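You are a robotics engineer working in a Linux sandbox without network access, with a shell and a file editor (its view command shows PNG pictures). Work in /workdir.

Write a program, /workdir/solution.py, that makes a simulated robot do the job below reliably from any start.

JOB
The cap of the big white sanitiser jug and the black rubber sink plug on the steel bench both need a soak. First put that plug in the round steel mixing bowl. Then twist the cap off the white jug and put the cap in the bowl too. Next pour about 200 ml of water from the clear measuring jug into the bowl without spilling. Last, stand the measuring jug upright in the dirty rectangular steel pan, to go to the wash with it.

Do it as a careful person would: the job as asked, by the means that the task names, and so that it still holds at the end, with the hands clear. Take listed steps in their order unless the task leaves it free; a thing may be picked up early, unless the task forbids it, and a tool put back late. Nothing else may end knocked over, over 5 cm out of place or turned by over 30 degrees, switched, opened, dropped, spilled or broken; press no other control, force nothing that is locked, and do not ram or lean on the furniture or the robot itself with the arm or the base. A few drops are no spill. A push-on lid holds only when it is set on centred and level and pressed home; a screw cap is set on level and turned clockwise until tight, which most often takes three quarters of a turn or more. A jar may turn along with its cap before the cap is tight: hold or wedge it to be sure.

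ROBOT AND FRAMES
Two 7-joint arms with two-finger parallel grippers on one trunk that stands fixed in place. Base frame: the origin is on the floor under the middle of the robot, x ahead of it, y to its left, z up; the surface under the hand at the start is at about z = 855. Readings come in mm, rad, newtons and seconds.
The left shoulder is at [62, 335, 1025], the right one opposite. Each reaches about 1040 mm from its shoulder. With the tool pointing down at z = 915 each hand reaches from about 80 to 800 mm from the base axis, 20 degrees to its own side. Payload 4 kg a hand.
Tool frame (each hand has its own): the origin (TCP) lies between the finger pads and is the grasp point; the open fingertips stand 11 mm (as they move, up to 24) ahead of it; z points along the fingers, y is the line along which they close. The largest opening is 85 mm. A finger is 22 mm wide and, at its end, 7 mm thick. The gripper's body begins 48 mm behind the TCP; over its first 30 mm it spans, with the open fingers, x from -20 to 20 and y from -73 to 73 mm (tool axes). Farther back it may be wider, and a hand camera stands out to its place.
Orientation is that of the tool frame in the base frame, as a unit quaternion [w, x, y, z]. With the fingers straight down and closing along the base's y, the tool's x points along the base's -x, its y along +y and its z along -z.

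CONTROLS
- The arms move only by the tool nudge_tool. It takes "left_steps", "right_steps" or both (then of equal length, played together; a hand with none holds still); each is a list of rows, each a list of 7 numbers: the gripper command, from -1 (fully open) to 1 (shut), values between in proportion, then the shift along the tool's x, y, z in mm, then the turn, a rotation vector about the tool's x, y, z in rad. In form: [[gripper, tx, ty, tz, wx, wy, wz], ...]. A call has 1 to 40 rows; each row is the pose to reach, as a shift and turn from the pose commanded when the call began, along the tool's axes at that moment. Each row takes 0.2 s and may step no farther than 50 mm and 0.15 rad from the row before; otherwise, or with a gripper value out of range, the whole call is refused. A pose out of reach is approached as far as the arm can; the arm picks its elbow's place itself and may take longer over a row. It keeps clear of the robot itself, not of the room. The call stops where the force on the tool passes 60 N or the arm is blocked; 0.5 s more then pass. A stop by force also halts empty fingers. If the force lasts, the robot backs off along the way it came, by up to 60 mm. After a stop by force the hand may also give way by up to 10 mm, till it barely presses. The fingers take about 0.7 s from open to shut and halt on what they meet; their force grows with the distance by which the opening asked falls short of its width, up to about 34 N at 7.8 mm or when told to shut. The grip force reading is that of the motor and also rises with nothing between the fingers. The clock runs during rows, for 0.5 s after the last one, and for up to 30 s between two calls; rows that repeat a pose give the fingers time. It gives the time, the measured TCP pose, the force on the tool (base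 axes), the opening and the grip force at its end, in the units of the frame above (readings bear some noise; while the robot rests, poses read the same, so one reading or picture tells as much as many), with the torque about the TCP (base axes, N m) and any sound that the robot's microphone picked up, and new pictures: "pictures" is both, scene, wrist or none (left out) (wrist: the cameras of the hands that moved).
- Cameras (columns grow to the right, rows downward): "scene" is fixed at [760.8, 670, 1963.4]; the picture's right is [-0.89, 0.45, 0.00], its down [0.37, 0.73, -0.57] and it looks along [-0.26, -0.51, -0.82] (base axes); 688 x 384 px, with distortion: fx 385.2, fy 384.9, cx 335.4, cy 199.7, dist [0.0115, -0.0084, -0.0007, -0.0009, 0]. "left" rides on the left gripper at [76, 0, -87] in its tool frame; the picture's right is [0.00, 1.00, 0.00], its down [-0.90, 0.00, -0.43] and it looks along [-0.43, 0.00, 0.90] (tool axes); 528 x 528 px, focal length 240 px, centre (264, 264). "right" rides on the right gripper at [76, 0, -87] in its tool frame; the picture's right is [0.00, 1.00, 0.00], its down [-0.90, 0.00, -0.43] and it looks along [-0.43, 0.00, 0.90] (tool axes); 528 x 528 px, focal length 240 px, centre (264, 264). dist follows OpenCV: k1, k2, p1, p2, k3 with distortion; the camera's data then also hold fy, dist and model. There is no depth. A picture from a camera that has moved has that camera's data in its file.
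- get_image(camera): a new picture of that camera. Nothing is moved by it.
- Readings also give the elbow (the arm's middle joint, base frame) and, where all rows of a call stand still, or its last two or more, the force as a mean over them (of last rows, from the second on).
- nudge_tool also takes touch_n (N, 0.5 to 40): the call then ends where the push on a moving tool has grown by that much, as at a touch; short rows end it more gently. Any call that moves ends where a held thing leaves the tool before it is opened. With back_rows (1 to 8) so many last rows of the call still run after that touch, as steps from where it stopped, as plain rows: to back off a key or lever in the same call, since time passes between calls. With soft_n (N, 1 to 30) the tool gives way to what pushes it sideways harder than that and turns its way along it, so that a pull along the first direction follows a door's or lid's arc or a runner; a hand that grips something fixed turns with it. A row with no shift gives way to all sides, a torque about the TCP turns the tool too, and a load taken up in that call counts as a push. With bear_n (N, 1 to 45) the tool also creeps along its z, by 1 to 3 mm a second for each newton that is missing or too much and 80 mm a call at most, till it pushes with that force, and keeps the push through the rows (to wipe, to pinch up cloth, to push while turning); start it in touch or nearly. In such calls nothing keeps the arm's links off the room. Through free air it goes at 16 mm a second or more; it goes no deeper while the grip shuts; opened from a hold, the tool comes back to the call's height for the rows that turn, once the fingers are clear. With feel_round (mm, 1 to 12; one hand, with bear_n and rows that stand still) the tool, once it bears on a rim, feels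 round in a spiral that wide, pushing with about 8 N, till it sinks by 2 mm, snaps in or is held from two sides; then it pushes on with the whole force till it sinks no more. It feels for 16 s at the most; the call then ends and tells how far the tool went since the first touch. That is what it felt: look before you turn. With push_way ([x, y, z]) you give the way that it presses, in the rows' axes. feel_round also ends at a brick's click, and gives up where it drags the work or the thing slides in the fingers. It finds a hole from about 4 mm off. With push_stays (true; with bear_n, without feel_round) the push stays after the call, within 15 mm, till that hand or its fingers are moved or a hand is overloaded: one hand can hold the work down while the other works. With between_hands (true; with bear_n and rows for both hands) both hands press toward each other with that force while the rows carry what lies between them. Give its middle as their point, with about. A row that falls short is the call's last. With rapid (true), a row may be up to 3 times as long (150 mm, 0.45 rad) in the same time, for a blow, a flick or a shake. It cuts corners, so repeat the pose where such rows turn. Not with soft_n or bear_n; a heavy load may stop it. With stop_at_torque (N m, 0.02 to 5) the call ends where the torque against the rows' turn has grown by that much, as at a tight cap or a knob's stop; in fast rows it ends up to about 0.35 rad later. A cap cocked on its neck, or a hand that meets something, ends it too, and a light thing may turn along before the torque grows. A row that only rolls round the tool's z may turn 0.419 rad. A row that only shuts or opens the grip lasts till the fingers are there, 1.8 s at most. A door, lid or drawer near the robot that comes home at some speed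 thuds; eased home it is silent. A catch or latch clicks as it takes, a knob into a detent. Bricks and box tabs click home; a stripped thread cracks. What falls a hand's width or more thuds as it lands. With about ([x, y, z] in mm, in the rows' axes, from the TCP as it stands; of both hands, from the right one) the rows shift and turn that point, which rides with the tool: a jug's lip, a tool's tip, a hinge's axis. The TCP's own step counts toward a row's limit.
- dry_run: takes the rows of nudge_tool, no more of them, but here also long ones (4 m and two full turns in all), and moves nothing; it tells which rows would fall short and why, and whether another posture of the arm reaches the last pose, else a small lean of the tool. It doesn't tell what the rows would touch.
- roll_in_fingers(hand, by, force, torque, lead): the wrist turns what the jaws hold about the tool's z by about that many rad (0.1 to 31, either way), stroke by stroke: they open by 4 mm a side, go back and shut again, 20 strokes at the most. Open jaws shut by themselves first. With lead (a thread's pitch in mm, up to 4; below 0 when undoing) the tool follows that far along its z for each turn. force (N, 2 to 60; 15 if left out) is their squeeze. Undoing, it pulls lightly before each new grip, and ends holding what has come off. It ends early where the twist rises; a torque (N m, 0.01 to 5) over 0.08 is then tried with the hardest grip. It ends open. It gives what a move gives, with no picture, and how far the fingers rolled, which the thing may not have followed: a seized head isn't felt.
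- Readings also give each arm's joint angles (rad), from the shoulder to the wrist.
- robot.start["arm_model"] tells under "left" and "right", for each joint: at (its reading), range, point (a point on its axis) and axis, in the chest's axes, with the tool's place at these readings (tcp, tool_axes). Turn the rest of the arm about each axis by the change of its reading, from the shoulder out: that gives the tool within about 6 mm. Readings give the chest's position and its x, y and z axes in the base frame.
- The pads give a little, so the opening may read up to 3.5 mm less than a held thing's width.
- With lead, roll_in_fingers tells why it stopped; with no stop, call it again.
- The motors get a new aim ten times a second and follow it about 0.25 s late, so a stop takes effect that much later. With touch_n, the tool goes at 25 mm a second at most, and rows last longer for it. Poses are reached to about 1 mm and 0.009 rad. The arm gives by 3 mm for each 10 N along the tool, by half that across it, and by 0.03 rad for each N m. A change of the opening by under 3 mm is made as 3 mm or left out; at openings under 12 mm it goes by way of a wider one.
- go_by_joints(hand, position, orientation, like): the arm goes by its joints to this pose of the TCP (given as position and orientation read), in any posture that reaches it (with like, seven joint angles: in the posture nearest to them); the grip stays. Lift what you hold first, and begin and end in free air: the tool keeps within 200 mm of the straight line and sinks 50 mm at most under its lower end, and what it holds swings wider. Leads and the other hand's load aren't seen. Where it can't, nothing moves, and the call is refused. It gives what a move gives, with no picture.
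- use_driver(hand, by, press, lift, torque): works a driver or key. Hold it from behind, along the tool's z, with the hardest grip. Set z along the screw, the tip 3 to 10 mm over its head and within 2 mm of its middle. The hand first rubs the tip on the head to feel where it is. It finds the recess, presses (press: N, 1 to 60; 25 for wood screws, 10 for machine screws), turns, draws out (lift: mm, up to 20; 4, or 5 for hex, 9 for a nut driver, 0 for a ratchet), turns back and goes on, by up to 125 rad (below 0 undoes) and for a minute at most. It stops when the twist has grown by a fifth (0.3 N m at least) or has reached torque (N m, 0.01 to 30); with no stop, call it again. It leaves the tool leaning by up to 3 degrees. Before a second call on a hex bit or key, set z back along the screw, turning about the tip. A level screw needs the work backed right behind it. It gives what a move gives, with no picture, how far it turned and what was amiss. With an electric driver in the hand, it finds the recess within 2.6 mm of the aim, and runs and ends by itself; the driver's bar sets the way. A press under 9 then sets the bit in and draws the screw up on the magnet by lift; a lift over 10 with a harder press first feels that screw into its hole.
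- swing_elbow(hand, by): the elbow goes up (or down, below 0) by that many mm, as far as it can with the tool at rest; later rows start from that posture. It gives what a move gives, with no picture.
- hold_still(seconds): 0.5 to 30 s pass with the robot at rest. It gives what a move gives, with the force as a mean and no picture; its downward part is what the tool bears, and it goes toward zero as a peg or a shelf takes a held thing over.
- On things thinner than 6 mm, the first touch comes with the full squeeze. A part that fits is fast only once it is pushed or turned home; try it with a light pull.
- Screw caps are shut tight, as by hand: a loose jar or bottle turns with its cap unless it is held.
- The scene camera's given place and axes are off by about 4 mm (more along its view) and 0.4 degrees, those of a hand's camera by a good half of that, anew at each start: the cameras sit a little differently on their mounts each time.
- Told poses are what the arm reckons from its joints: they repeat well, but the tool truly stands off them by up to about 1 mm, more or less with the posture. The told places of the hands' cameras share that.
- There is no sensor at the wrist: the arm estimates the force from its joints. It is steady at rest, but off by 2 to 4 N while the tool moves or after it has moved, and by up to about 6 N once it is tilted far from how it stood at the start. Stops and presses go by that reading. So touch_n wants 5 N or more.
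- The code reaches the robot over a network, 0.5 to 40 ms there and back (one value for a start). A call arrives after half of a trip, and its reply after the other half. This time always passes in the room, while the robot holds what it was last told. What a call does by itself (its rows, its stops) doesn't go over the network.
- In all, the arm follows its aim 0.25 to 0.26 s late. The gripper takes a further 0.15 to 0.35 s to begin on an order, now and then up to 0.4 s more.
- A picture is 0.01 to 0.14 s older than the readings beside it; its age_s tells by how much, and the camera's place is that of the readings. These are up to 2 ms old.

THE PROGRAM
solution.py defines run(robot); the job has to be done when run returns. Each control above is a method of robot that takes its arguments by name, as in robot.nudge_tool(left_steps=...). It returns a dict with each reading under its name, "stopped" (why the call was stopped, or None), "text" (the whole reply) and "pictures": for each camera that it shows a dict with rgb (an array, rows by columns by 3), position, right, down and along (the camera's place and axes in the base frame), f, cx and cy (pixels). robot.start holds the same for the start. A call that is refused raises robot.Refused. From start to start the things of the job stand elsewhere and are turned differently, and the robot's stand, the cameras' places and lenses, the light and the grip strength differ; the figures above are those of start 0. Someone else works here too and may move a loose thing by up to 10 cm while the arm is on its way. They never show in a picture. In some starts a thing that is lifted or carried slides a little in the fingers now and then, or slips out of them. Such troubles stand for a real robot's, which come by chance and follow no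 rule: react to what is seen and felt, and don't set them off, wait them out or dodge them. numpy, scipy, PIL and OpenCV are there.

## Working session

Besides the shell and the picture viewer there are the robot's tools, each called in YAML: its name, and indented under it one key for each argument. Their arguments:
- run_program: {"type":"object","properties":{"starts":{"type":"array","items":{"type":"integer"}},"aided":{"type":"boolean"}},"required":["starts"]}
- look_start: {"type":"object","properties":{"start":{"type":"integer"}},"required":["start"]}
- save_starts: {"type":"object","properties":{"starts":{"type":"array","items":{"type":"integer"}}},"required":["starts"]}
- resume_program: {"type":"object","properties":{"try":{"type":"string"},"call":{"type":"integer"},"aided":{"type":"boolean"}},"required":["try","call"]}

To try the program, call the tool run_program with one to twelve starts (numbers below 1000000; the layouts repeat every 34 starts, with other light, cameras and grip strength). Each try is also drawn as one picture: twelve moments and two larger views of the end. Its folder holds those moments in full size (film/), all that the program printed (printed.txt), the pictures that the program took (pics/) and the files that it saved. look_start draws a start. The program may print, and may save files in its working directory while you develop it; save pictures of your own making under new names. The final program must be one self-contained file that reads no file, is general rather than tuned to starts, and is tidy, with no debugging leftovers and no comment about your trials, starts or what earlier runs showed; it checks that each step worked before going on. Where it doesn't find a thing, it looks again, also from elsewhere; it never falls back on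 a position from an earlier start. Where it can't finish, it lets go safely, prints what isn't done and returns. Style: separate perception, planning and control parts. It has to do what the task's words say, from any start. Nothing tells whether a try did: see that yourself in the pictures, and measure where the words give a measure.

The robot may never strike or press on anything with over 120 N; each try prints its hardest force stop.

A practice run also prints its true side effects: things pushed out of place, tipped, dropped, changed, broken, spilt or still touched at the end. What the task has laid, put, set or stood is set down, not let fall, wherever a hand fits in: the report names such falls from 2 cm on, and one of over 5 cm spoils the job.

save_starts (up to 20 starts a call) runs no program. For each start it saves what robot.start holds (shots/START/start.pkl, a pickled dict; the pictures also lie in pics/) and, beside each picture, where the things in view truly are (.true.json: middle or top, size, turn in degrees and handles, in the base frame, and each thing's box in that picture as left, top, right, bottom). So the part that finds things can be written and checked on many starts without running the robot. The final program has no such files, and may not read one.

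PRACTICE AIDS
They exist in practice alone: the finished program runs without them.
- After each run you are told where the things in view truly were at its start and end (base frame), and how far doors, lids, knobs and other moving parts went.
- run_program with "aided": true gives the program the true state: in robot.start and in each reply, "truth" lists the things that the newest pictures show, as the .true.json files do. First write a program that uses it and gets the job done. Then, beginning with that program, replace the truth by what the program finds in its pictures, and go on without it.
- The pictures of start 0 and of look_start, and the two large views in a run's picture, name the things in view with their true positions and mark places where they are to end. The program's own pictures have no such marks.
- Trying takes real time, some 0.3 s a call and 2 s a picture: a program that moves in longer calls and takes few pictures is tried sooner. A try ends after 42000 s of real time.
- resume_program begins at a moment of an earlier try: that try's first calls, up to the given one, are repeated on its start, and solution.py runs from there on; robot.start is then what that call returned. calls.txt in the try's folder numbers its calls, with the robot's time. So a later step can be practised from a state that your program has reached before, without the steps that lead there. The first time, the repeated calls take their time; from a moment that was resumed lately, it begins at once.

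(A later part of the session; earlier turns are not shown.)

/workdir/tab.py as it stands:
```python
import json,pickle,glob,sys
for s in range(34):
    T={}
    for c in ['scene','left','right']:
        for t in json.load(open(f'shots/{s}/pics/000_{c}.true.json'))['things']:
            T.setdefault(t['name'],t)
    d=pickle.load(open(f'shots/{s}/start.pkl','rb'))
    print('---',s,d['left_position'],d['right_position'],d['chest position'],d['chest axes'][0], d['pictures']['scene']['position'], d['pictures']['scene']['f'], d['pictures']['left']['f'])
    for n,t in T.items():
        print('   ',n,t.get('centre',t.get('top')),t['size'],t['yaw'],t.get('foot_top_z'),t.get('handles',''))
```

View /workdir/view/scenes0.png

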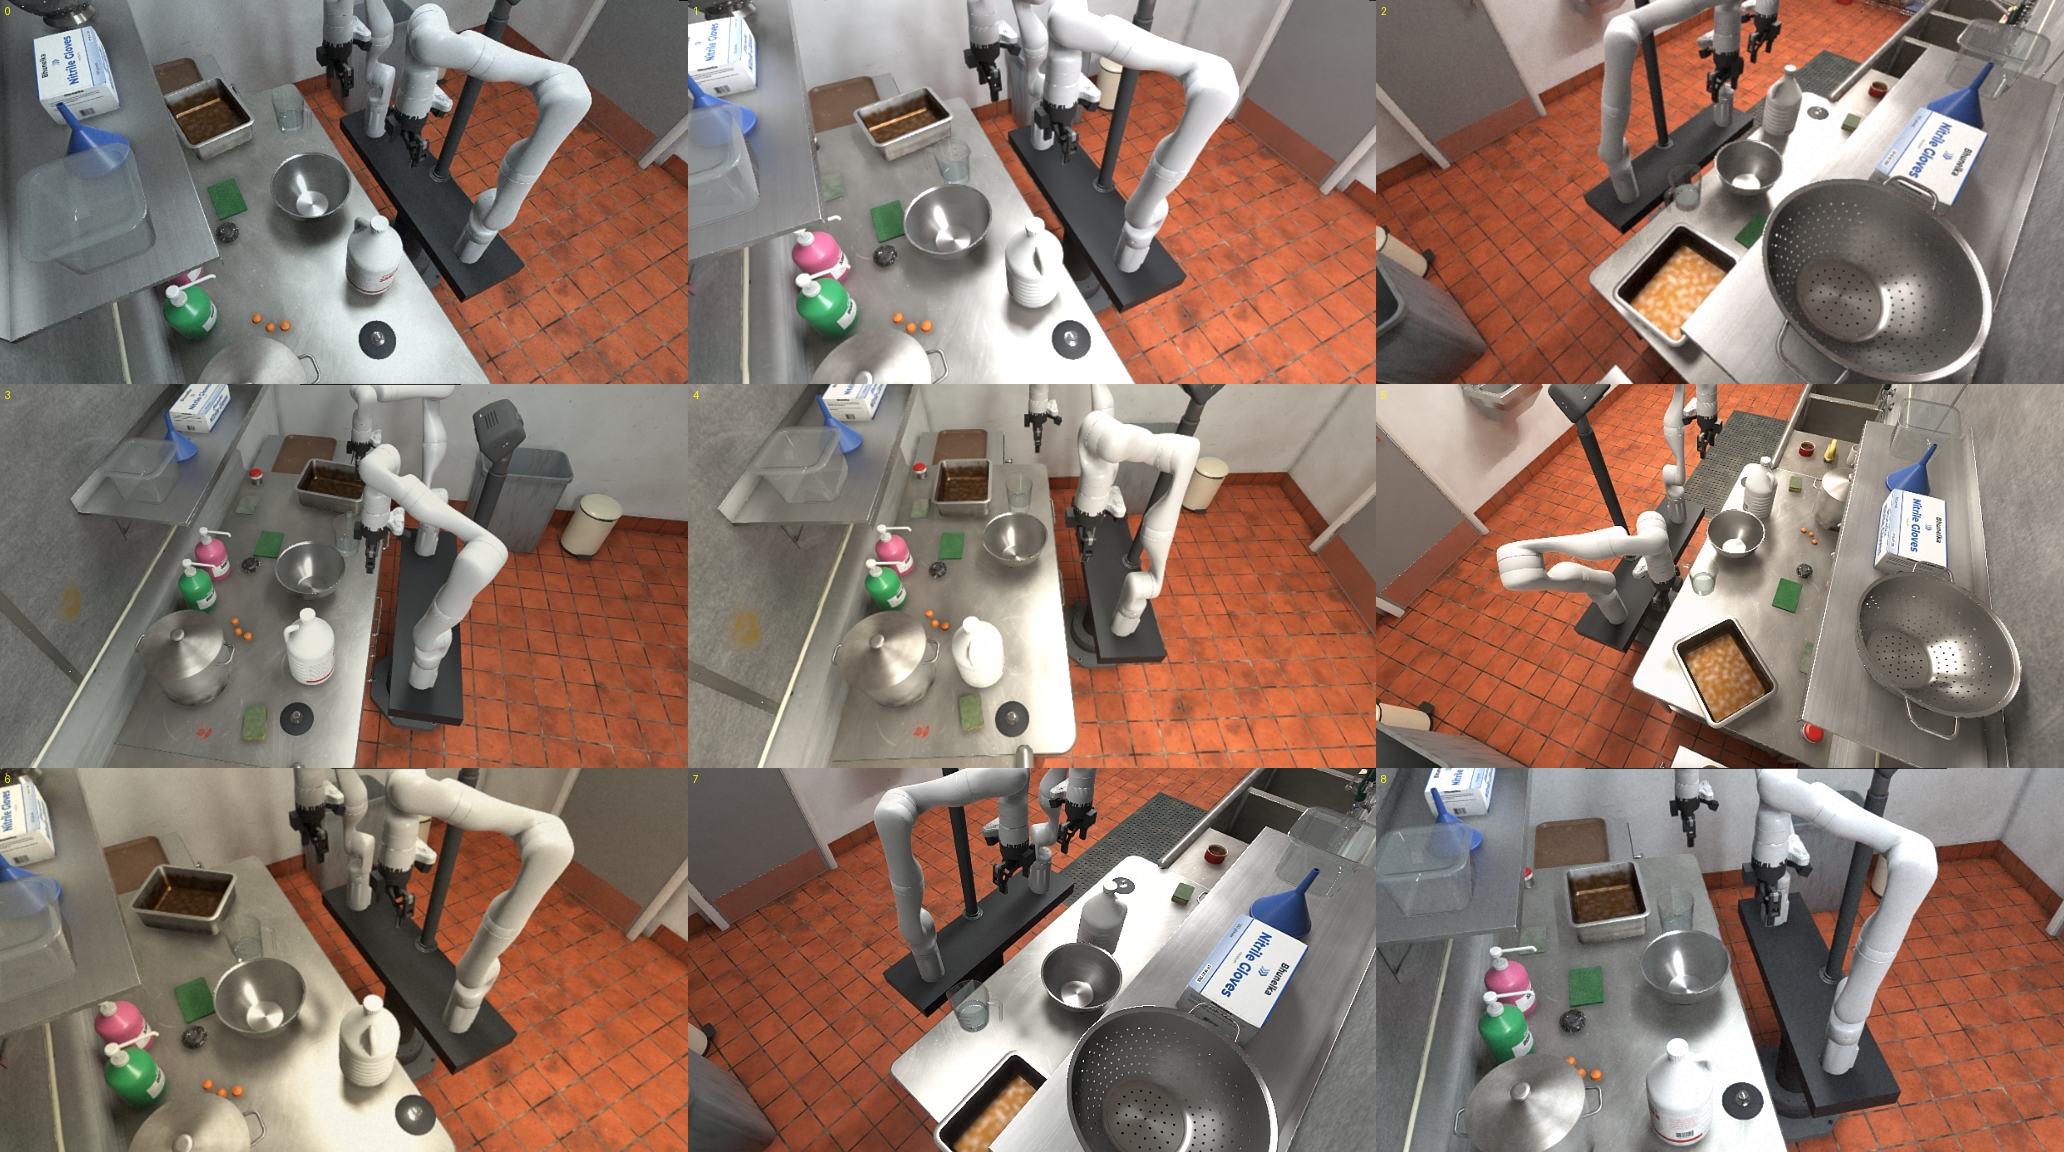

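View /workdir/view/scenes1.png

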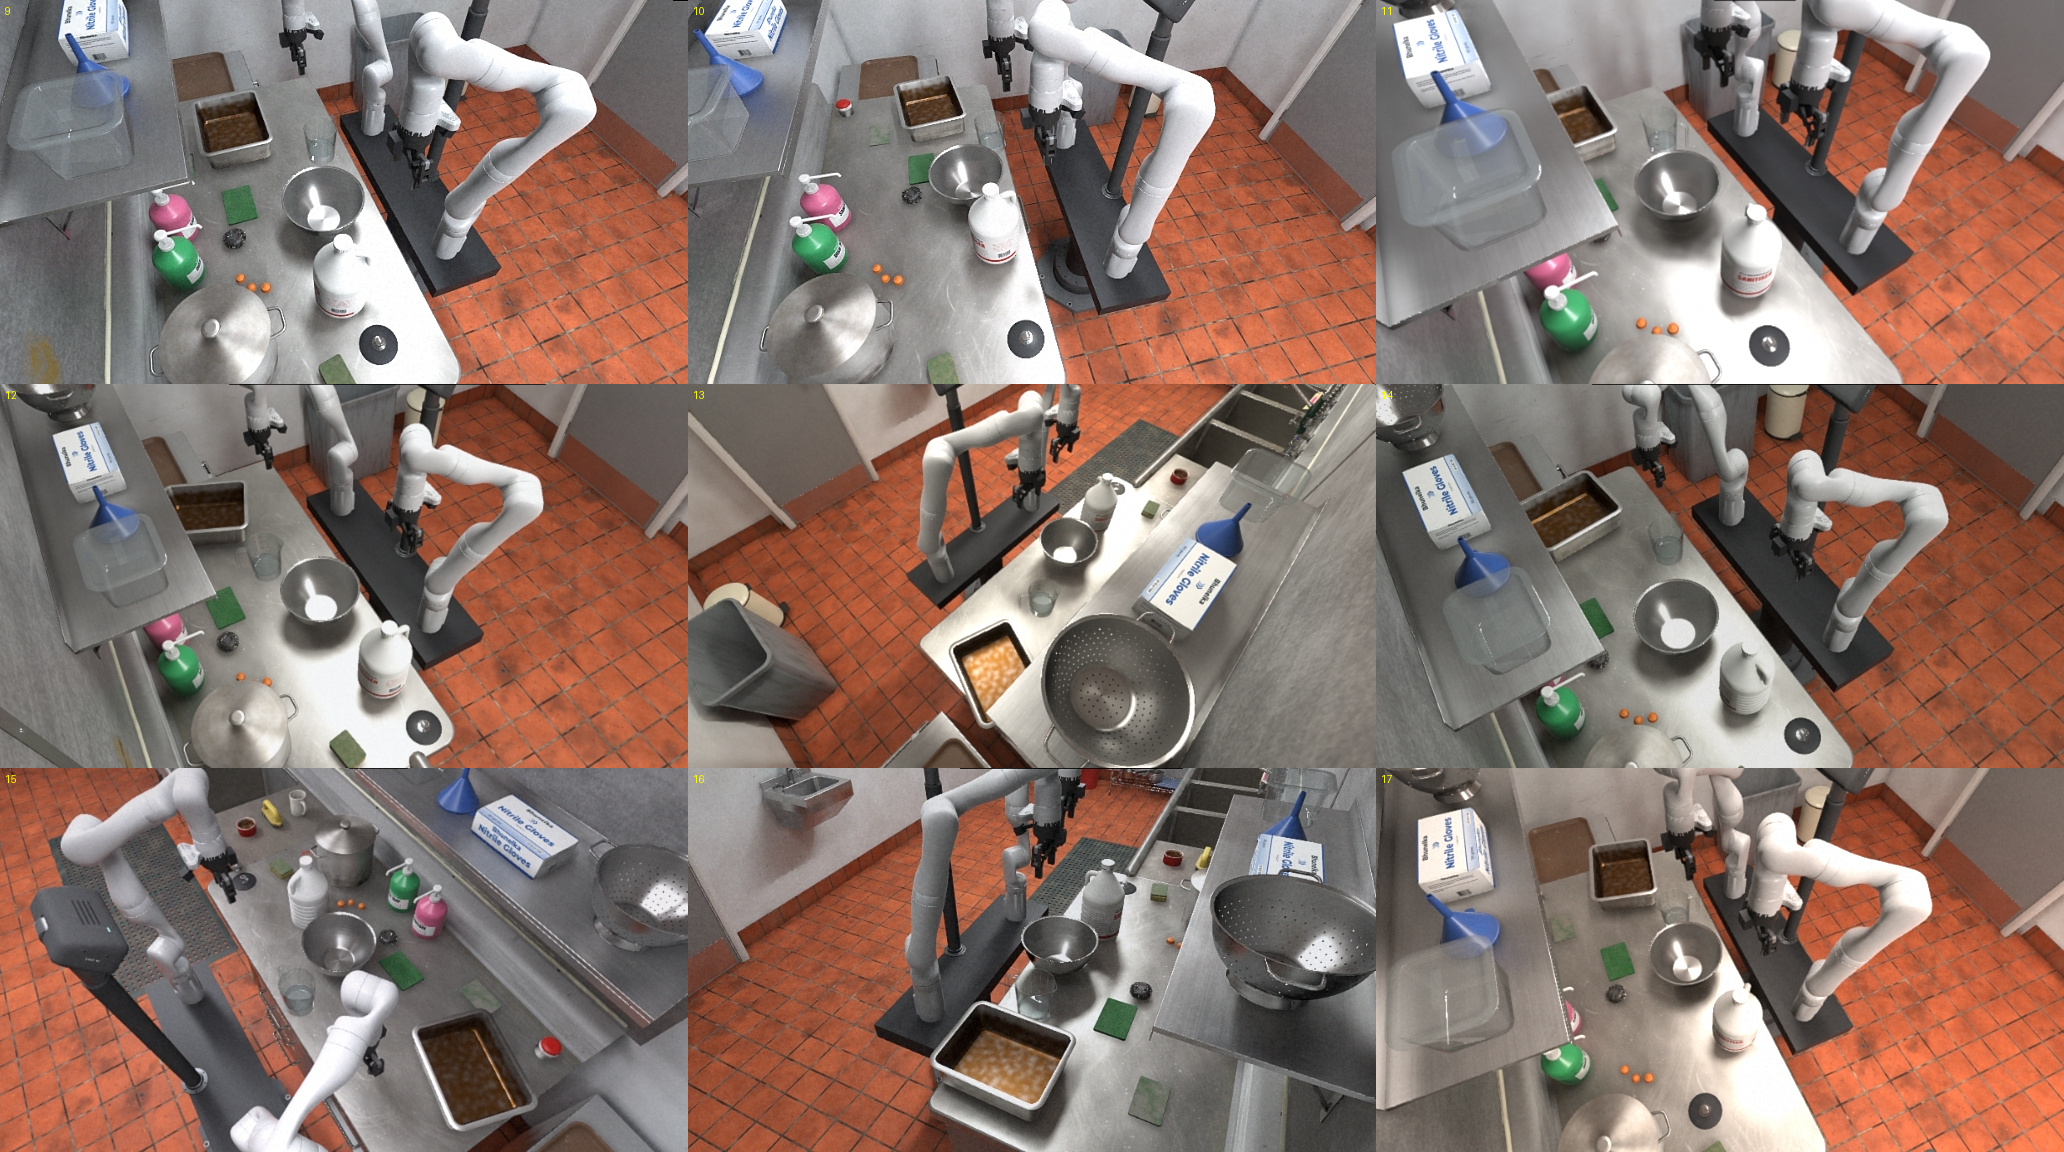

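```bash
mkdir -p /workdir/dev; cd /workdir
cat > dev/lib.py <<'E'
import numpy as np, pickle, time
from scipy.spatial.transform import Rotation as Rot
def quatR(q): return Rot.from_quat([q[1],q[2],q[3],q[0]]).as_matrix()
def Rquat(R):
    q=Rot.from_matrix(R).as_quat(); return [float(q[3]),float(q[0]),float(q[1]),float(q[2])]
def unit(v):
    v=np.array(v,float); return v/np.linalg.norm(v)
def frame(z,x):
    z=unit(z); x=np.array(x,float); x=unit(x-z*(x@z)); return np.column_stack([x,np.cross(z,x),z])
def hdir(a): return np.array([np.cos(a),np.sin(a),0.])
def rotv(v): return Rot.from_rotvec(v).as_matrix()
UP=np.array([0,0,1.])
def down(cam_az): return frame(-UP,hdir(cam_az))
CAM=np.array([76,0,-87.])
def look_pose(eye,target,cam_az):
    along=unit(np.array(target,float)-eye)
    F=frame(along,hdir(cam_az) if np.isscalar(cam_az) else cam_az)
    R=F@rotv([0,np.arctan2(.43,.9),0])
    return np.array(eye,float)-R@CAM,R
class Bot:
    def __init__(s,robot):
        s.r=robot; s.last=robot.start; s.grip={h:1-2*min(1,robot.start[h+'_opening']/85) for h in('left','right')}; s.n=0
        s.truth={}; s.note(robot.start)
    def note(s,rep):
        for t in rep.get('truth',[]) or []:
            s.truth[t['name']]=t
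    def pose(s,h): return np.array(s.last[h+'_position']),quatR(s.last[h+'_orientation'])
    def call(s,name,**kw):
        rep=getattr(s.r,name)(**kw)
        if 'left_position' in rep: s.last=rep
        s.note(rep)
        if rep.get('stopped'): print('STOP',name,rep['stopped'])
        return rep
    def rows(s,h,way,step=45,turn=.14,grip=None):
        p0,R0=s.pose(h); g=s.grip[h] if grip is None else grip
        out=[]; p,R=p0,R0
        for q,Q in way:
            q=np.array(q,float); w=Rot.from_matrix(R.T@Q).as_rotvec()
            n=max(1,int(np.ceil(max(np.linalg.norm(q-p)/step,np.linalg.norm(w)/turn))))
            for i in range(1,n+1): out.append((p+(q-p)*i/n,R@rotv(w*i/n)))
            p,R=q,Q
        return out
    def play(s,h,poses,grip=None,**kw):
        if grip is not None: s.grip[h]=grip
        for k in range(0,len(poses),40):
            p0,R0=s.pose(h)
            rows=[[s.grip[h],*map(float,R0.T@(p-p0)),*map(float,Rot.from_matrix(R0.T@R).as_rotvec())] for p,R in poses[k:k+40]]
            rep=s.call('nudge_tool',**{h+'_steps':rows},**{'pictures':'none',**kw})
            if rep['stopped']: break
        return rep
    def move(s,h,p,R=None,step=45,turn=.14,grip=None,**kw):
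        if R is None: R=s.pose(h)[1]
        rep=s.play(h,s.rows(h,[(p,R)],step,turn),grip,**kw)
        a,A=s.pose(h); e=np.linalg.norm(a-p); er=Rot.from_matrix(A.T@R).magnitude()
        if e>4 or er>.03: print('short',h,round(e,1),round(er,3),rep['text'].split('\n')[-1][:200])
        return rep
    def setgrip(s,h,g,n=1):
        s.grip[h]=g
        return s.call('nudge_tool',**{h+'_steps':[[g,0,0,0,0,0,0]]*n},pictures='none')
    def pic(s,cam,tag=''):
        rep=s.call('get_image',camera=cam); p=rep['pictures'][cam]
        pickle.dump({'pic':p,'truth':rep.get('truth'),'state':{k:v for k,v in s.last.items() if k not in('pictures','truth','text')}},open(f'v_{s.n:03d}_{cam}_{tag}.pkl','wb')); s.n+=1
        return p
    def show(s,h,tag=''):
        L=s.last
        print(tag,'t',L['clock'],'p',L[h+'_position'],'F',L[h+'_wrist_force'],'M',L[h+'_moment'],'open',L[h+'_opening'],'gf',L[h+'_finger_force'])
E
cat > dev/mk.sh <<'E'
#!/bin/bash
cat /workdir/dev/lib.py /workdir/dev/$1 > /workdir/solution.py
E
chmod +x dev/mk.sh
cat > dev/e1.py <<'E'
def run(robot):
    b=Bot(robot); T=b.truth
    print(robot.start['truth'])
    J=np.array(T['measuring jug']['centre']); W=np.array(T['white sanitiser jug']['centre']); P=np.array(T['sink plug']['centre']); B=np.array(T['steel mixing bowl']['centre'])
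    def view(h,eye,tg,az,tag):
        p,R=look_pose(np.array(eye,float),tg,az); b.move(h,p,R); b.pic(h,tag); b.show(h,tag)
    view('right',J+[0,0,300],J,np.pi,'jtop')
    view('right',J+[-150,0,230],J,np.pi,'j1')
    view('right',J+[-50,-200,200],J,-np.pi*.6,'j2')
    view('right',J+[0,0,350],J,np.pi,'jtop2')
    view('right',B+[0,0,330],B,np.pi,'bowl')
    view('right',[650,-500,1300],[698,-525,860],np.pi,'pan')
    view('left',W+[0,0,380],W,np.pi,'wtop')
    view('left',W+[-120,100,330],W+[0,0,100],np.pi*.8,'w1')
    view('left',P+[0,30,480],P,np.pi*.8,'p0')
    view('left',P+[0,30,200],P,np.pi*.6,'p1')
    view('left',P+[-20,110,150],P,np.pi*.6,'p2')
    rep=b.call('hold_still',seconds=1); print(rep['text']); print(rep.keys())
    print(robot.dry_run(left_steps=[[0,0,0,-100,0,0,0],[0,-900,0,-100,0,0,0]]))
E
dev/mk.sh e1.py
```

```text
(no output)
```

run_program:
  starts: [0]
  aided: true

```text
start 0: the program ran to its end; ended at 23 s after 24 calls; force stops 0; side effects: none; picture: runs/003_start0/film.png
truly, at the start (base frame, mm): sink plug middle [519.0, 473.0, 871.0], turned -116.0 degrees; steel mixing bowl middle [494.0, -20.0, 917.0], turned -44.0 degrees; white sanitiser jug middle [439.0, 284.0, 1001.0], turned -161.0 degrees; lid middle [438.0, 286.0, 1143.0], turned -161.0 degrees; measuring jug middle [408.0, -387.0, 927.0], turned 120.0 degrees; gastro pan top [698.0, -525.0, 859.0], turned -82.0 degrees
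truly, at the end (base frame, mm): sink plug middle [519.0, 473.0, 871.0], turned -116.0 degrees; steel mixing bowl middle [494.0, -20.0, 917.0], turned -44.0 degrees; white sanitiser jug middle [439.0, 284.0, 1001.0], turned -161.0 degrees; lid middle [438.0, 286.0, 1143.0], turned -161.0 degrees; measuring jug middle [408.0, -387.0, 927.0], turned 120.0 degrees; gastro pan top [698.0, -525.0, 859.0], turned -82.0 degrees; scouring pad middle [750.0, -171.0, 860.0], turned -90.0 degrees; steam pan middle [698.0, -525.0, 905.0], turned -82.0 degrees; carrot end middle [735.0, 325.0, 863.0], turned -10.0 degrees
truly, parts that move: cutlery drawer slides from 0 (shut) to 400 (open) mm: 0 at the start, 0 to 0 on the way, 0 at the end
: [1.57, -1.78, -1.21]
right_moment: [0.3, 0.2, -0.08]
right_opening: 85.3
right_finger_force: 0.2
right_joint angles: [0.016, 0.522, -0.175, 0.902, 0.019, 2.046, 3.058]
right_elbow: [268.7, -332.2, 1390.1]
chest position: [0.0, -0.0, 1025.0]
chest axes: [[1.0, 0.0, 0.0], [0.0, 1.0, 0.0], [0.0, 0.0, 1.0]]
dict_keys(['stopped', 'text', 'clock', 'left_position', 'left_orientation', 'left_wrist_force', 'left_mean force', 'left_moment', 'left_opening', 'left_finger_force', 'left_joint angles', 'left_elbow', 'right_position', 'right_orientation', 'right_wrist_force', 'right_mean force', 'right_moment', 'right_opening', 'right_finger_force', 'right_joint angles', 'right_elbow', 'chest position', 'chest axes', 'truth', 'pictures'])
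{'stopped': None, 'text': 'left hand would fall short: row 1, 2 (row 1: joint 6, 7 at its end (1 is at the shoulder); short by 97.0 mm and 0.0 rad; no clear posture reaches the last pose from here)', 'left hand would fall short': 'row 1, 2 (row 1: joint 6, 7 at its end (1 is at the shoulder); short by 97.0 mm and 0.0 rad; no clear posture reaches the last pose from here)', 'truth': [{'name': 'sink plug', 'centre': [519.0, 473.0, 871.0], 'size': [106.0, 106.0, 33.0], 'yaw': -116.0, 'tilt': 0, 'foot_top_z': [855.0, 888.0], 'handles': [[519.0, 473.0, 882.0]]}, {'name': 'steel mixing bowl', 'centre': [494.0, -20.0, 917.0], 'size': [260.0, 256.0, 125.0], 'yaw': -44.0, 'tilt': 0, 'foot_top_z': [855.0, 980.0]}, {'name': 'white sanitiser jug', 'centre': [439.0, 284.0, 1001.0], 'size': [149.0, 154.0, 293.0], 'yaw': -161.0, 'tilt': 0, 'foot_top_z': [855.0, 1148.0], 'handles': [[456.0, 233.0, 1099.0]]}, {'name': 'lid', 'centre': [438.0, 286.0, 1143.0], 'size': [44.0, 44.0, 16.0], 'yaw': -161.0, 'tilt': 0, 'foot_top_z': [1135.0, 1151.0]}, {'name': 'measuring jug', 'centre': [408.0, -387.0, 927.0], 'size': [173.0, 120.0, 145.0], 'yaw': 120.0, 'tilt': 0, 'foot_top_z': [855.0, 1000.0], 'handles': [[367.0, -318.0, 935.0]]}, {'name': 'gastro pan', 'top': [698.0, -525.0, 859.0], 'size': [270.0, 210.0], 'yaw': -82.0}, {'name': 'scouring pad', 'centre': [750.0, -171.0, 860.0], 'size': [150.0, 100.0, 9.0], 'yaw': -90.0, 'tilt': 0, 'foot_top_z': [855.0, 864.0]}, {'name': 'steam pan', 'centre': [698.0, -525.0, 905.0], 'size': [325.0, 265.0, 100.0], 'yaw': -82.0, 'tilt': 0, 'foot_top_z': [855.0, 955.0]}, {'name': 'carrot end', 'centre': [735.0, 325.0, 863.0], 'size': [31.0, 31.0, 17.0], 'yaw': -10.0, 'tilt': 0, 'foot_top_z': [855.0, 872.0]}], 'pictures': {}}
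```

```bash
cd /workdir; ls runs/003_start0 runs/003_start0/pics; head -c 3500 runs/003_start0/printed.txt | tail -c 2600; cat > dev/mont.py <<'E'
import sys,pickle,glob
from PIL import Image, ImageDraw
import numpy as np
out=sys.argv[1]; cols=int(sys.argv[2]); fs=sys.argv[3:]
ims=[]
for f in fs:
    im=Image.fromarray(pickle.load(open(f,'rb'))['pic']['rgb']) if f.endswith('pkl') else Image.open(f).convert('RGB')
    ImageDraw.Draw(im).text((5,5),'/'.join(f.split('/')[-2:]),fill='yellow'); ims.append(im)
w=max(i.width for i in ims); h=max(i.height for i in ims)
W=Image.new('RGB',(w*cols,h*((len(ims)+cols-1)//cols)))
for i,im in enumerate(ims): W.paste(im,(w*(i%cols),h*(i//cols)))
W.save(out)
E
python3 dev/mont.py view/a.png 3 runs/003_start0/v_00[0-5]*;python3 dev/mont.py view/b.png 3 runs/003_start0/v_00[6-9]* runs/003_start0/v_01*
```

```text
runs/003_start0:
calls.txt
film
film.png
pics
printed.txt
solution.py
v_000_right_jtop.pkl
v_001_right_j1.pkl
v_002_right_j2.pkl
v_003_right_jtop2.pkl
v_004_right_bowl.pkl
v_005_right_pan.pkl
v_006_left_wtop.pkl
v_007_left_w1.pkl
v_008_left_p0.pkl
v_009_left_p1.pkl
v_010_left_p2.pkl

runs/003_start0/pics:
000_left.json
000_left.png
000_right.json
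000_right.png
000_scene.json
000_scene.png
002_right.json
002_right.png
004_right.json
004_right.png
007_right.json
007_right.png
009_right.json
009_right.png
012_right.json
012_right.png
014_right.json
014_right.png
016_left.json
016_left.png
019_left.json
019_left.png
021_left.json
021_left.png
023_left.json
023_left.png
025_left.json
025_left.png
ze': [270.0, 210.0], 'yaw': -82.0}]
jtop t 2.4 p [440.1, -387.6, 1115.7] F [0.3, -2.6, -0.5] M [0.41, 0.17, -0.19] open 85.3 gf 0.0
j1 t 4.8 p [344.1, -386.8, 1081.1] F [0.1, -1.9, -0.9] M [0.24, 0.09, 0.09] open 85.3 gf 0.1
short right 36.0 0.409 chest axes: [[1.0, 0.0001, 0.0], [-0.0001, 1.0, 0.0001], [0.0, -0.0001, 1.0]]
j2 t 6.7 p [372.3, -456.0, 1074.5] F [-0.2, 0.5, -0.3] M [-0.11, 0.04, 0.04] open 85.3 gf 0.1
short right 24.8 0.202 chest axes: [[1.0, 0.0, 0.0], [0.0, 1.0, 0.0], [0.0, 0.0, 1.0]]
jtop2 t 9.2 p [426.1, -398.6, 1148.0] F [0.8, -1.5, -1.3] M [0.33, 0.34, -0.05] open 85.3 gf 0.1
short right 246.7 0.13 chest axes: [[1.0, 0.0, 0.0], [0.0, 1.0, 0.0], [0.0, 0.0, 1.0]]
bowl t 11.9 p [462.1, -258.5, 1141.6] F [1.4, -1.3, -0.2] M [0.34, 0.22, 0.08] open 85.3 gf 0.1
short right 320.9 0.131 chest axes: [[1.0, 0.0, 0.0], [0.0, 1.0, 0.0], [0.0, 0.0, 1.0]]
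pan t 13.0 p [475.6, -274.8, 1145.3] F [1.8, -0.9, -1.7] M [0.22, 0.54, -0.01] open 85.3 gf 0.1
short left 142.1 0.37 chest axes: [[1.0, 0.0, 0.0], [0.0, 1.0, 0.0], [0.0, 0.0, 1.0]]
wtop t 14.8 p [354.2, 202.6, 1258.0] F [2.5, -1.0, -1.0] M [0.13, 0.23, 0.04] open 85.3 gf 0.1
w1 t 18.2 p [388.6, 329.1, 1256.1] F [1.9, -0.8, -0.2] M [0.06, 0.15, 0.03] open 85.3 gf 0.0
short left 209.0 0.543 chest axes: [[1.0, 0.0, 0.0], [0.0, 1.0, 0.0], [0.0, 0.0, 1.0]]
p0 t 19.0 p [393.3, 333.8, 1254.2] F [2.0, -2.2, 1.4] M [0.38, 0.26, 0.05] open 85.3 gf 0.1
short left 319.9 0.736 chest axes: [[1.0, 0.0, 0.0], [0.0, 1.0, 0.0], [0.0, 0.0, 1.0]]
p1 t 19.9 p [401.4, 340.0, 1234.4] F [3.1, -2.9, -1.6] M [0.36, 0.37, 0.08] open 85.3 gf 0.0
short left 280.5 0.492 chest axes: [[1.0, 0.0, 0.0], [0.0, 1.0, -0.0001], [0.0, 0.0001, 1.0]]
p2 t 20.9 p [422.5, 367.2, 1180.2] F [1.3, -0.6, 0.9] M [0.12, 0.27, 0.04] open 85.3 gf 0.1
clock: 22.5
left_position: [422.5, 367.1, 1180.3]
left_orientation: [0.049, 0.371, 0.926, -0.049]
left_wrist_force: [0.9, -0.4, 0.9]
left_mean force: [0.87, -0.56, 0.79]
left_moment: [0.1, 0.22, 0.04]
left_opening: 85.3
left_finger_force: 0.0
left_joint angles: [-0.941, 0.864, -2.157, 1.309, 0.831, 2.053, 3.061]
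left_elbow: [234.0, 595.0, 1301.9]
right_position: [475.1, -274.7, 1145.3]
right_orientation: [-0.163, -0.045, 0.985, 0.014]
right_wrist_force: [1.3, -1.6, -1.2]
right_mean force: [1.57, -1.78, -1.21]
right_moment: [0.3, 0.2, -0.08]
right_opening: 85.3
right_finger_force: 0.2
right_joint angles: [0.016, 0.522, -0.175, 0.902, 0.019, 2.046, 3.058]
right_elbow: [268.7, -332.2, 1390.1]
chest position: [0.0, -0.0, 1025.0]
chest axes: [[1.0, 0.0, 0.0], [0.0, 1.0, 0.0], [0.0, 0.0, 1.0]]
dict_keys([
```

View /workdir/view/a.png

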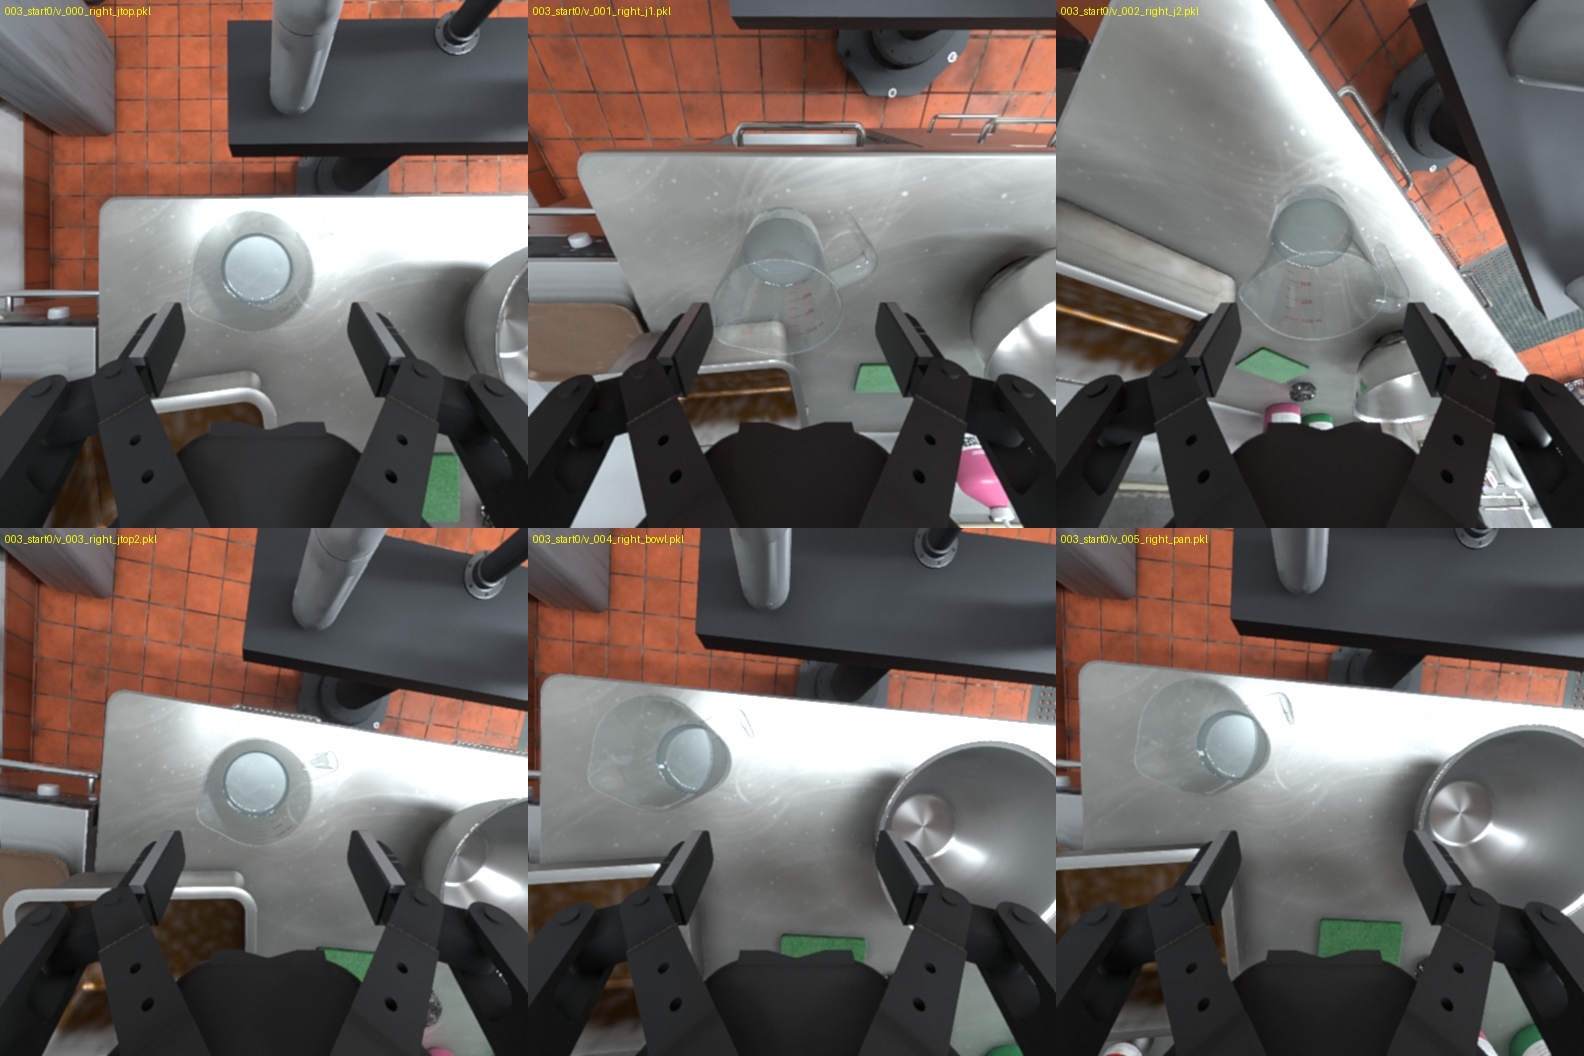

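View /workdir/view/b.png

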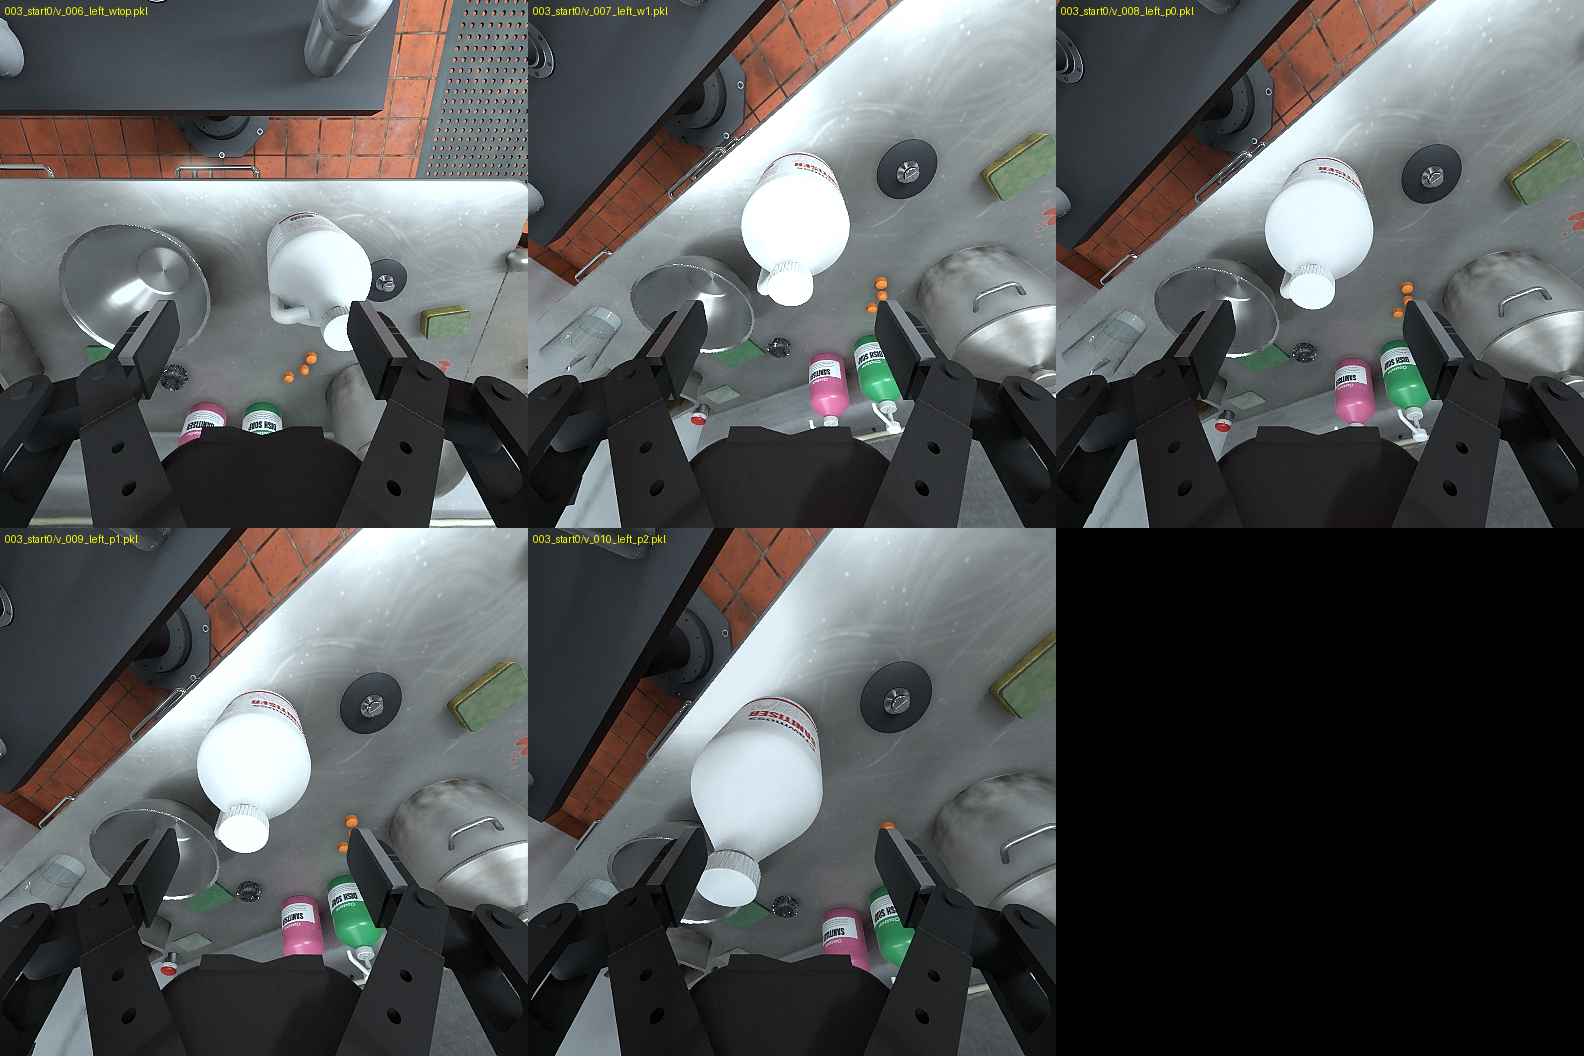

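```bash
cd /workdir
cat >> dev/lib.py <<'E'
    def roll(s,h,a,**kw):
        n=int(np.ceil(abs(a)/.4)); return s.call('nudge_tool',**{h+'_steps':[[s.grip[h],0,0,0,0,0,a*i/n] for i in range(1,n+1)]},pictures='none',**kw)
    def view(s,h,eye,tg,az,tag):
        p,R=look_pose(np.array(eye,float),tg,az); s.move(h,p,R); s.pic(h,tag); s.show(h,tag); print('   q',s.last[h+'_joint angles'])
E
cat > dev/e2.py <<'E'
def run(robot):
    b=Bot(robot); T=b.truth
    J=np.array(T['measuring jug']['centre']); W=np.array(T['white sanitiser jug']['centre']); P=np.array(T['sink plug']['centre']); B=np.array(T['steel mixing bowl']['centre'])
    C=np.array(T['lid']['centre'])
    b.roll('left',-np.pi); b.roll('right',np.pi)
    b.view('right',J+[0,0,300],J,0,'jtop')
    b.view('right',J+[0,0,220],J,0,'jtop')
    b.view('right',J+[-120,-70,200],J,0.5,'j1')
    b.view('right',J+[-165,-95,120],J,0.5,'j2')
    b.view('right',J+[-190,-110,80],J,0.5,'j3')
    b.view('right',J+[-120,-70,250],J,0.5,'j1')
    b.view('left',[P[0],P[1]+30,1370],P,0,'p0')
    b.view('left',P+[40,40,200],P,0.5,'p1')
    b.view('left',P+[-40,110,140],P,-1.0,'p2')
    b.move('left',P+[0,0,100],down(0.3)); b.move('left',P+[0,0,40],down(0.3)); b.pic('left','p3')
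    b.move('left',[P[0],P[1],1220]); b.move('left',C+[0,0,70],down(0.)); b.pic('left','c0')
    b.move('left',C+[0,0,8],step=20); b.pic('left','c1')
    b.setgrip('left',1); b.show('left','grip')
    for i in range(5):
        rep=b.call('nudge_tool',left_steps=[[1,0,0,0,0,0,-.03*k] for k in range(1,5)],pictures='wrist'); b.show('left','turn'); print(T['lid'],T['white sanitiser jug'])
    b.pic('left','c2')
E
dev/mk.sh e2.py
```

```text
(no output)
```

run_program:
  starts: [0]
  aided: true

```text
start 0: the program ran to its end; ended at 44 s after 35 calls; force stops 0; side effects: sanitiser jug/cap is still touched; picture: runs/004_start0/film.png
truly, at the start (base frame, mm): sink plug middle [519.0, 473.0, 871.0], turned -116.0 degrees; steel mixing bowl middle [494.0, -20.0, 917.0], turned -44.0 degrees; white sanitiser jug middle [439.0, 284.0, 1001.0], turned -161.0 degrees; lid middle [438.0, 286.0, 1143.0], turned -161.0 degrees; measuring jug middle [408.0, -387.0, 927.0], turned 120.0 degrees; gastro pan top [698.0, -525.0, 859.0], turned -82.0 degrees
truly, at the end (base frame, mm): sink plug middle [519.0, 473.0, 871.0], turned -116.0 degrees; steel mixing bowl middle [494.0, -20.0, 917.0], turned -44.0 degrees; white sanitiser jug middle [440.0, 286.0, 1001.0], turned -127.0 degrees; lid middle [438.0, 287.0, 1143.0], turned -127.0 degrees; measuring jug middle [408.0, -387.0, 927.0], turned 120.0 degrees; gastro pan top [698.0, -525.0, 859.0], turned -82.0 degrees; carrot end middle [735.0, 325.0, 863.0], turned -10.0 degrees; steam pan middle [698.0, -525.0, 905.0], turned -82.0 degrees; cutlery drawer middle [514.0, -375.0, 680.0], slid to 0.0 (shut 0.0, open 400.0); carrot end middle [775.0, 310.0, 863.0], turned -90.0 degrees
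truly, parts that move: cutlery drawer slides from 0 (shut) to 400 (open) mm: 0 at the start, 0 to 0 on the way, 0 at the end; utensil drawer slides from 0 (shut) to 400 (open) mm: 0 at the start, 0 to 0 on the way, 0 at the end

p1 t 22.3 p [510.3, 479.0, 973.5] F [5.5, -0.7, 0.7] M [0.09, 0.76, 0.22] open 85.3 gf 0.0
   q [0.086, 0.361, 0.606, 1.737, -0.347, 0.944, 0.15]
p2 t 25.6 p [487.7, 535.3, 906.2] F [3.4, -3.2, 1.1] M [0.39, 0.2, -0.07] open 85.3 gf 0.1
   q [-1.183, 0.963, -0.34, 1.494, -0.716, 1.374, 2.19]
grip t 37.0 p [437.7, 285.4, 1151.7] F [2.2, -2.8, 3.3] M [0.02, 0.03, 0.1] open 44.0 gf 33.9
turn t 38.4 p [437.5, 287.1, 1151.8] F [0.9, -1.9, 3.2] M [0.43, 0.3, 0.0] open 44.0 gf 33.5
{'name': 'lid', 'centre': [438.0, 288.0, 1143.0], 'size': [44.0, 44.0, 16.0], 'yaw': -155.0, 'tilt': 0, 'foot_top_z': [1135.0, 1152.0]} {'name': 'white sanitiser jug', 'centre': [438.0, 286.0, 1001.0], 'size': [149.0, 154.0, 293.0], 'yaw': -155.0, 'tilt': 0, 'foot_top_z': [855.0, 1148.0], 'handles': [[462.0, 237.0, 1099.0]]}
turn t 39.7 p [437.7, 286.3, 1151.6] F [1.3, -0.7, 3.9] M [0.17, 0.22, -0.07] open 44.0 gf 33.4
{'name': 'lid', 'centre': [438.0, 287.0, 1143.0], 'size': [44.0, 44.0, 16.0], 'yaw': -148.0, 'tilt': 0, 'foot_top_z': [1135.0, 1152.0]} {'name': 'white sanitiser jug', 'centre': [439.0, 285.0, 1001.0], 'size': [149.0, 154.0, 293.0], 'yaw': -148.0, 'tilt': 0, 'foot_top_z': [855.0, 1148.0], 'handles': [[468.0, 240.0, 1099.0]]}
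turn t 41.1 p [437.8, 286.3, 1151.6] F [2.4, 0.0, 3.4] M [-0.04, 0.24, -0.14] open 44.0 gf 33.6
{'name': 'lid', 'centre': [438.0, 287.0, 1143.0], 'size': [44.0, 44.0, 16.0], 'yaw': -141.0, 'tilt': 0, 'foot_top_z': [1135.0, 1152.0]} {'name': 'white sanitiser jug', 'centre': [439.0, 286.0, 1001.0], 'size': [149.0, 154.0, 293.0], 'yaw': -141.0, 'tilt': 0, 'foot_top_z': [855.0, 1148.0], 'handles': [[473.0, 244.0, 1099.0]]}
turn t 42.5 p [437.9, 286.5, 1151.6] F [0.3, -1.6, 5.1] M [0.23, 0.02, -0.13] open 44.0 gf 33.5
{'name': 'lid', 'centre': [438.0, 288.0, 1143.0], 'size': [44.0, 44.0, 16.0], 'yaw': -134.0, 'tilt': 0, 'foot_top_z': [1135.0, 1152.0]} {'name': 'white sanitiser jug', 'centre': [440.0, 286.0, 1001.0], 'size': [149.0, 154.0, 293.0], 'yaw': -134.0, 'tilt': 0, 'foot_top_z': [855.0, 1148.0], 'handles': [[478.0, 249.0, 1099.0]]}
turn t 43.8 p [437.8, 286.3, 1151.6] F [2.1, -2.4, 3.1] M [0.37, 0.25, -0.23] open 44.0 gf 33.2
{'name': 'lid', 'centre': [438.0, 287.0, 1143.0], 'size': [44.0, 44.0, 16.0], 'yaw': -127.0, 'tilt': 0, 'foot_top_z': [1135.0, 1152.0]} {'name': 'white sanitiser jug', 'centre': [440.0, 286.0, 1001.0], 'size': [149.0, 154.0, 293.0], 'yaw': -127.0, 'tilt': 0, 'foot_top_z': [855.0, 1148.0], 'handles': [[483.0, 253.0, 1099.0]]}
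```

```bash
cd /workdir; python3 dev/mont.py view/a.png 3 runs/004_start0/v_00[0-5]*;python3 dev/mont.py view/b.png 3 runs/004_start0/v_00[7-9]* runs/004_start0/v_01*; head -c 1500 runs/004_start0/printed.txt
```

```text
jtop t 9.6 p [377.5, -387.1, 1115.7] F [-0.8, -0.2, -0.9] M [-0.08, 0.0, 0.11] open 85.3 gf 0.0
   q [0.869, -0.473, 0.661, 1.979, 0.407, 1.121, -0.295]
jtop t 10.6 p [376.9, -387.4, 1036.7] F [-0.1, 0.3, 1.2] M [-0.08, 0.27, 0.12] open 85.3 gf 0.1
   q [0.871, -0.435, 0.759, 2.215, 0.466, 0.838, -0.339]
j1 t 12.4 p [320.8, -437.6, 1017.4] F [-0.6, -1.8, 0.1] M [-0.07, 0.27, 0.25] open 85.3 gf 0.0
   q [0.862, -1.442, 1.0, 2.428, 0.723, 0.812, 0.326]
j2 t 13.8 p [309.5, -441.7, 961.6] F [-2.9, -0.8, -1.2] M [-0.04, 0.25, -0.09] open 85.3 gf 0.1
   q [0.66, -2.044, 1.347, 2.501, 0.885, 0.824, 0.665]
j3 t 14.8 p [298.2, -448.5, 939.7] F [-3.8, -1.0, -0.1] M [0.02, 0.43, -0.12] open 85.3 gf 0.1
   q [0.461, -2.203, 1.658, 2.412, 0.74, 0.864, 1.051]
j1 t 16.6 p [311.6, -442.3, 1064.4] F [-2.7, -0.5, -2.3] M [0.19, -0.2, 0.03] open 85.3 gf 0.2
   q [0.719, -1.126, 0.974, 2.293, 0.337, 0.843, 0.621]
p0 t 19.6 p [488.0, 495.8, 1259.5] F [2.7, -0.6, 3.0] M [0.2, 0.39, 0.12] open 85.3 gf 0.0
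   q [-0.068, 0.108, 0.588, 1.173, -0.368, 1.539, 0.574]
p1 t 22.3 p [510.3, 479.0, 973.5] F [5.5, -0.7, 0.7] M [0.09, 0.76, 0.22] open 85.3 gf 0.0
   q [0.086, 0.361, 0.606, 1.737, -0.347, 0.944, 0.15]
p2 t 25.6 p [487.7, 535.3, 906.2] F [3.4, -3.2, 1.1] M [0.39, 0.2, -0.07] open 85.3 gf 0.1
   q [-1.183, 0.963, -0.34, 1.494, -0.716, 1.374, 2.19]
grip t 37.0 p [437.7, 285.4, 1151.7] F [2.2, -2.8, 3.3] M [0.02, 0.03, 0.1] open 44.0 gf 33.9
turn t 38.4 p [437.5, 287.1, 1151.8] F [0.9, -1.9, 3.2] M 
```

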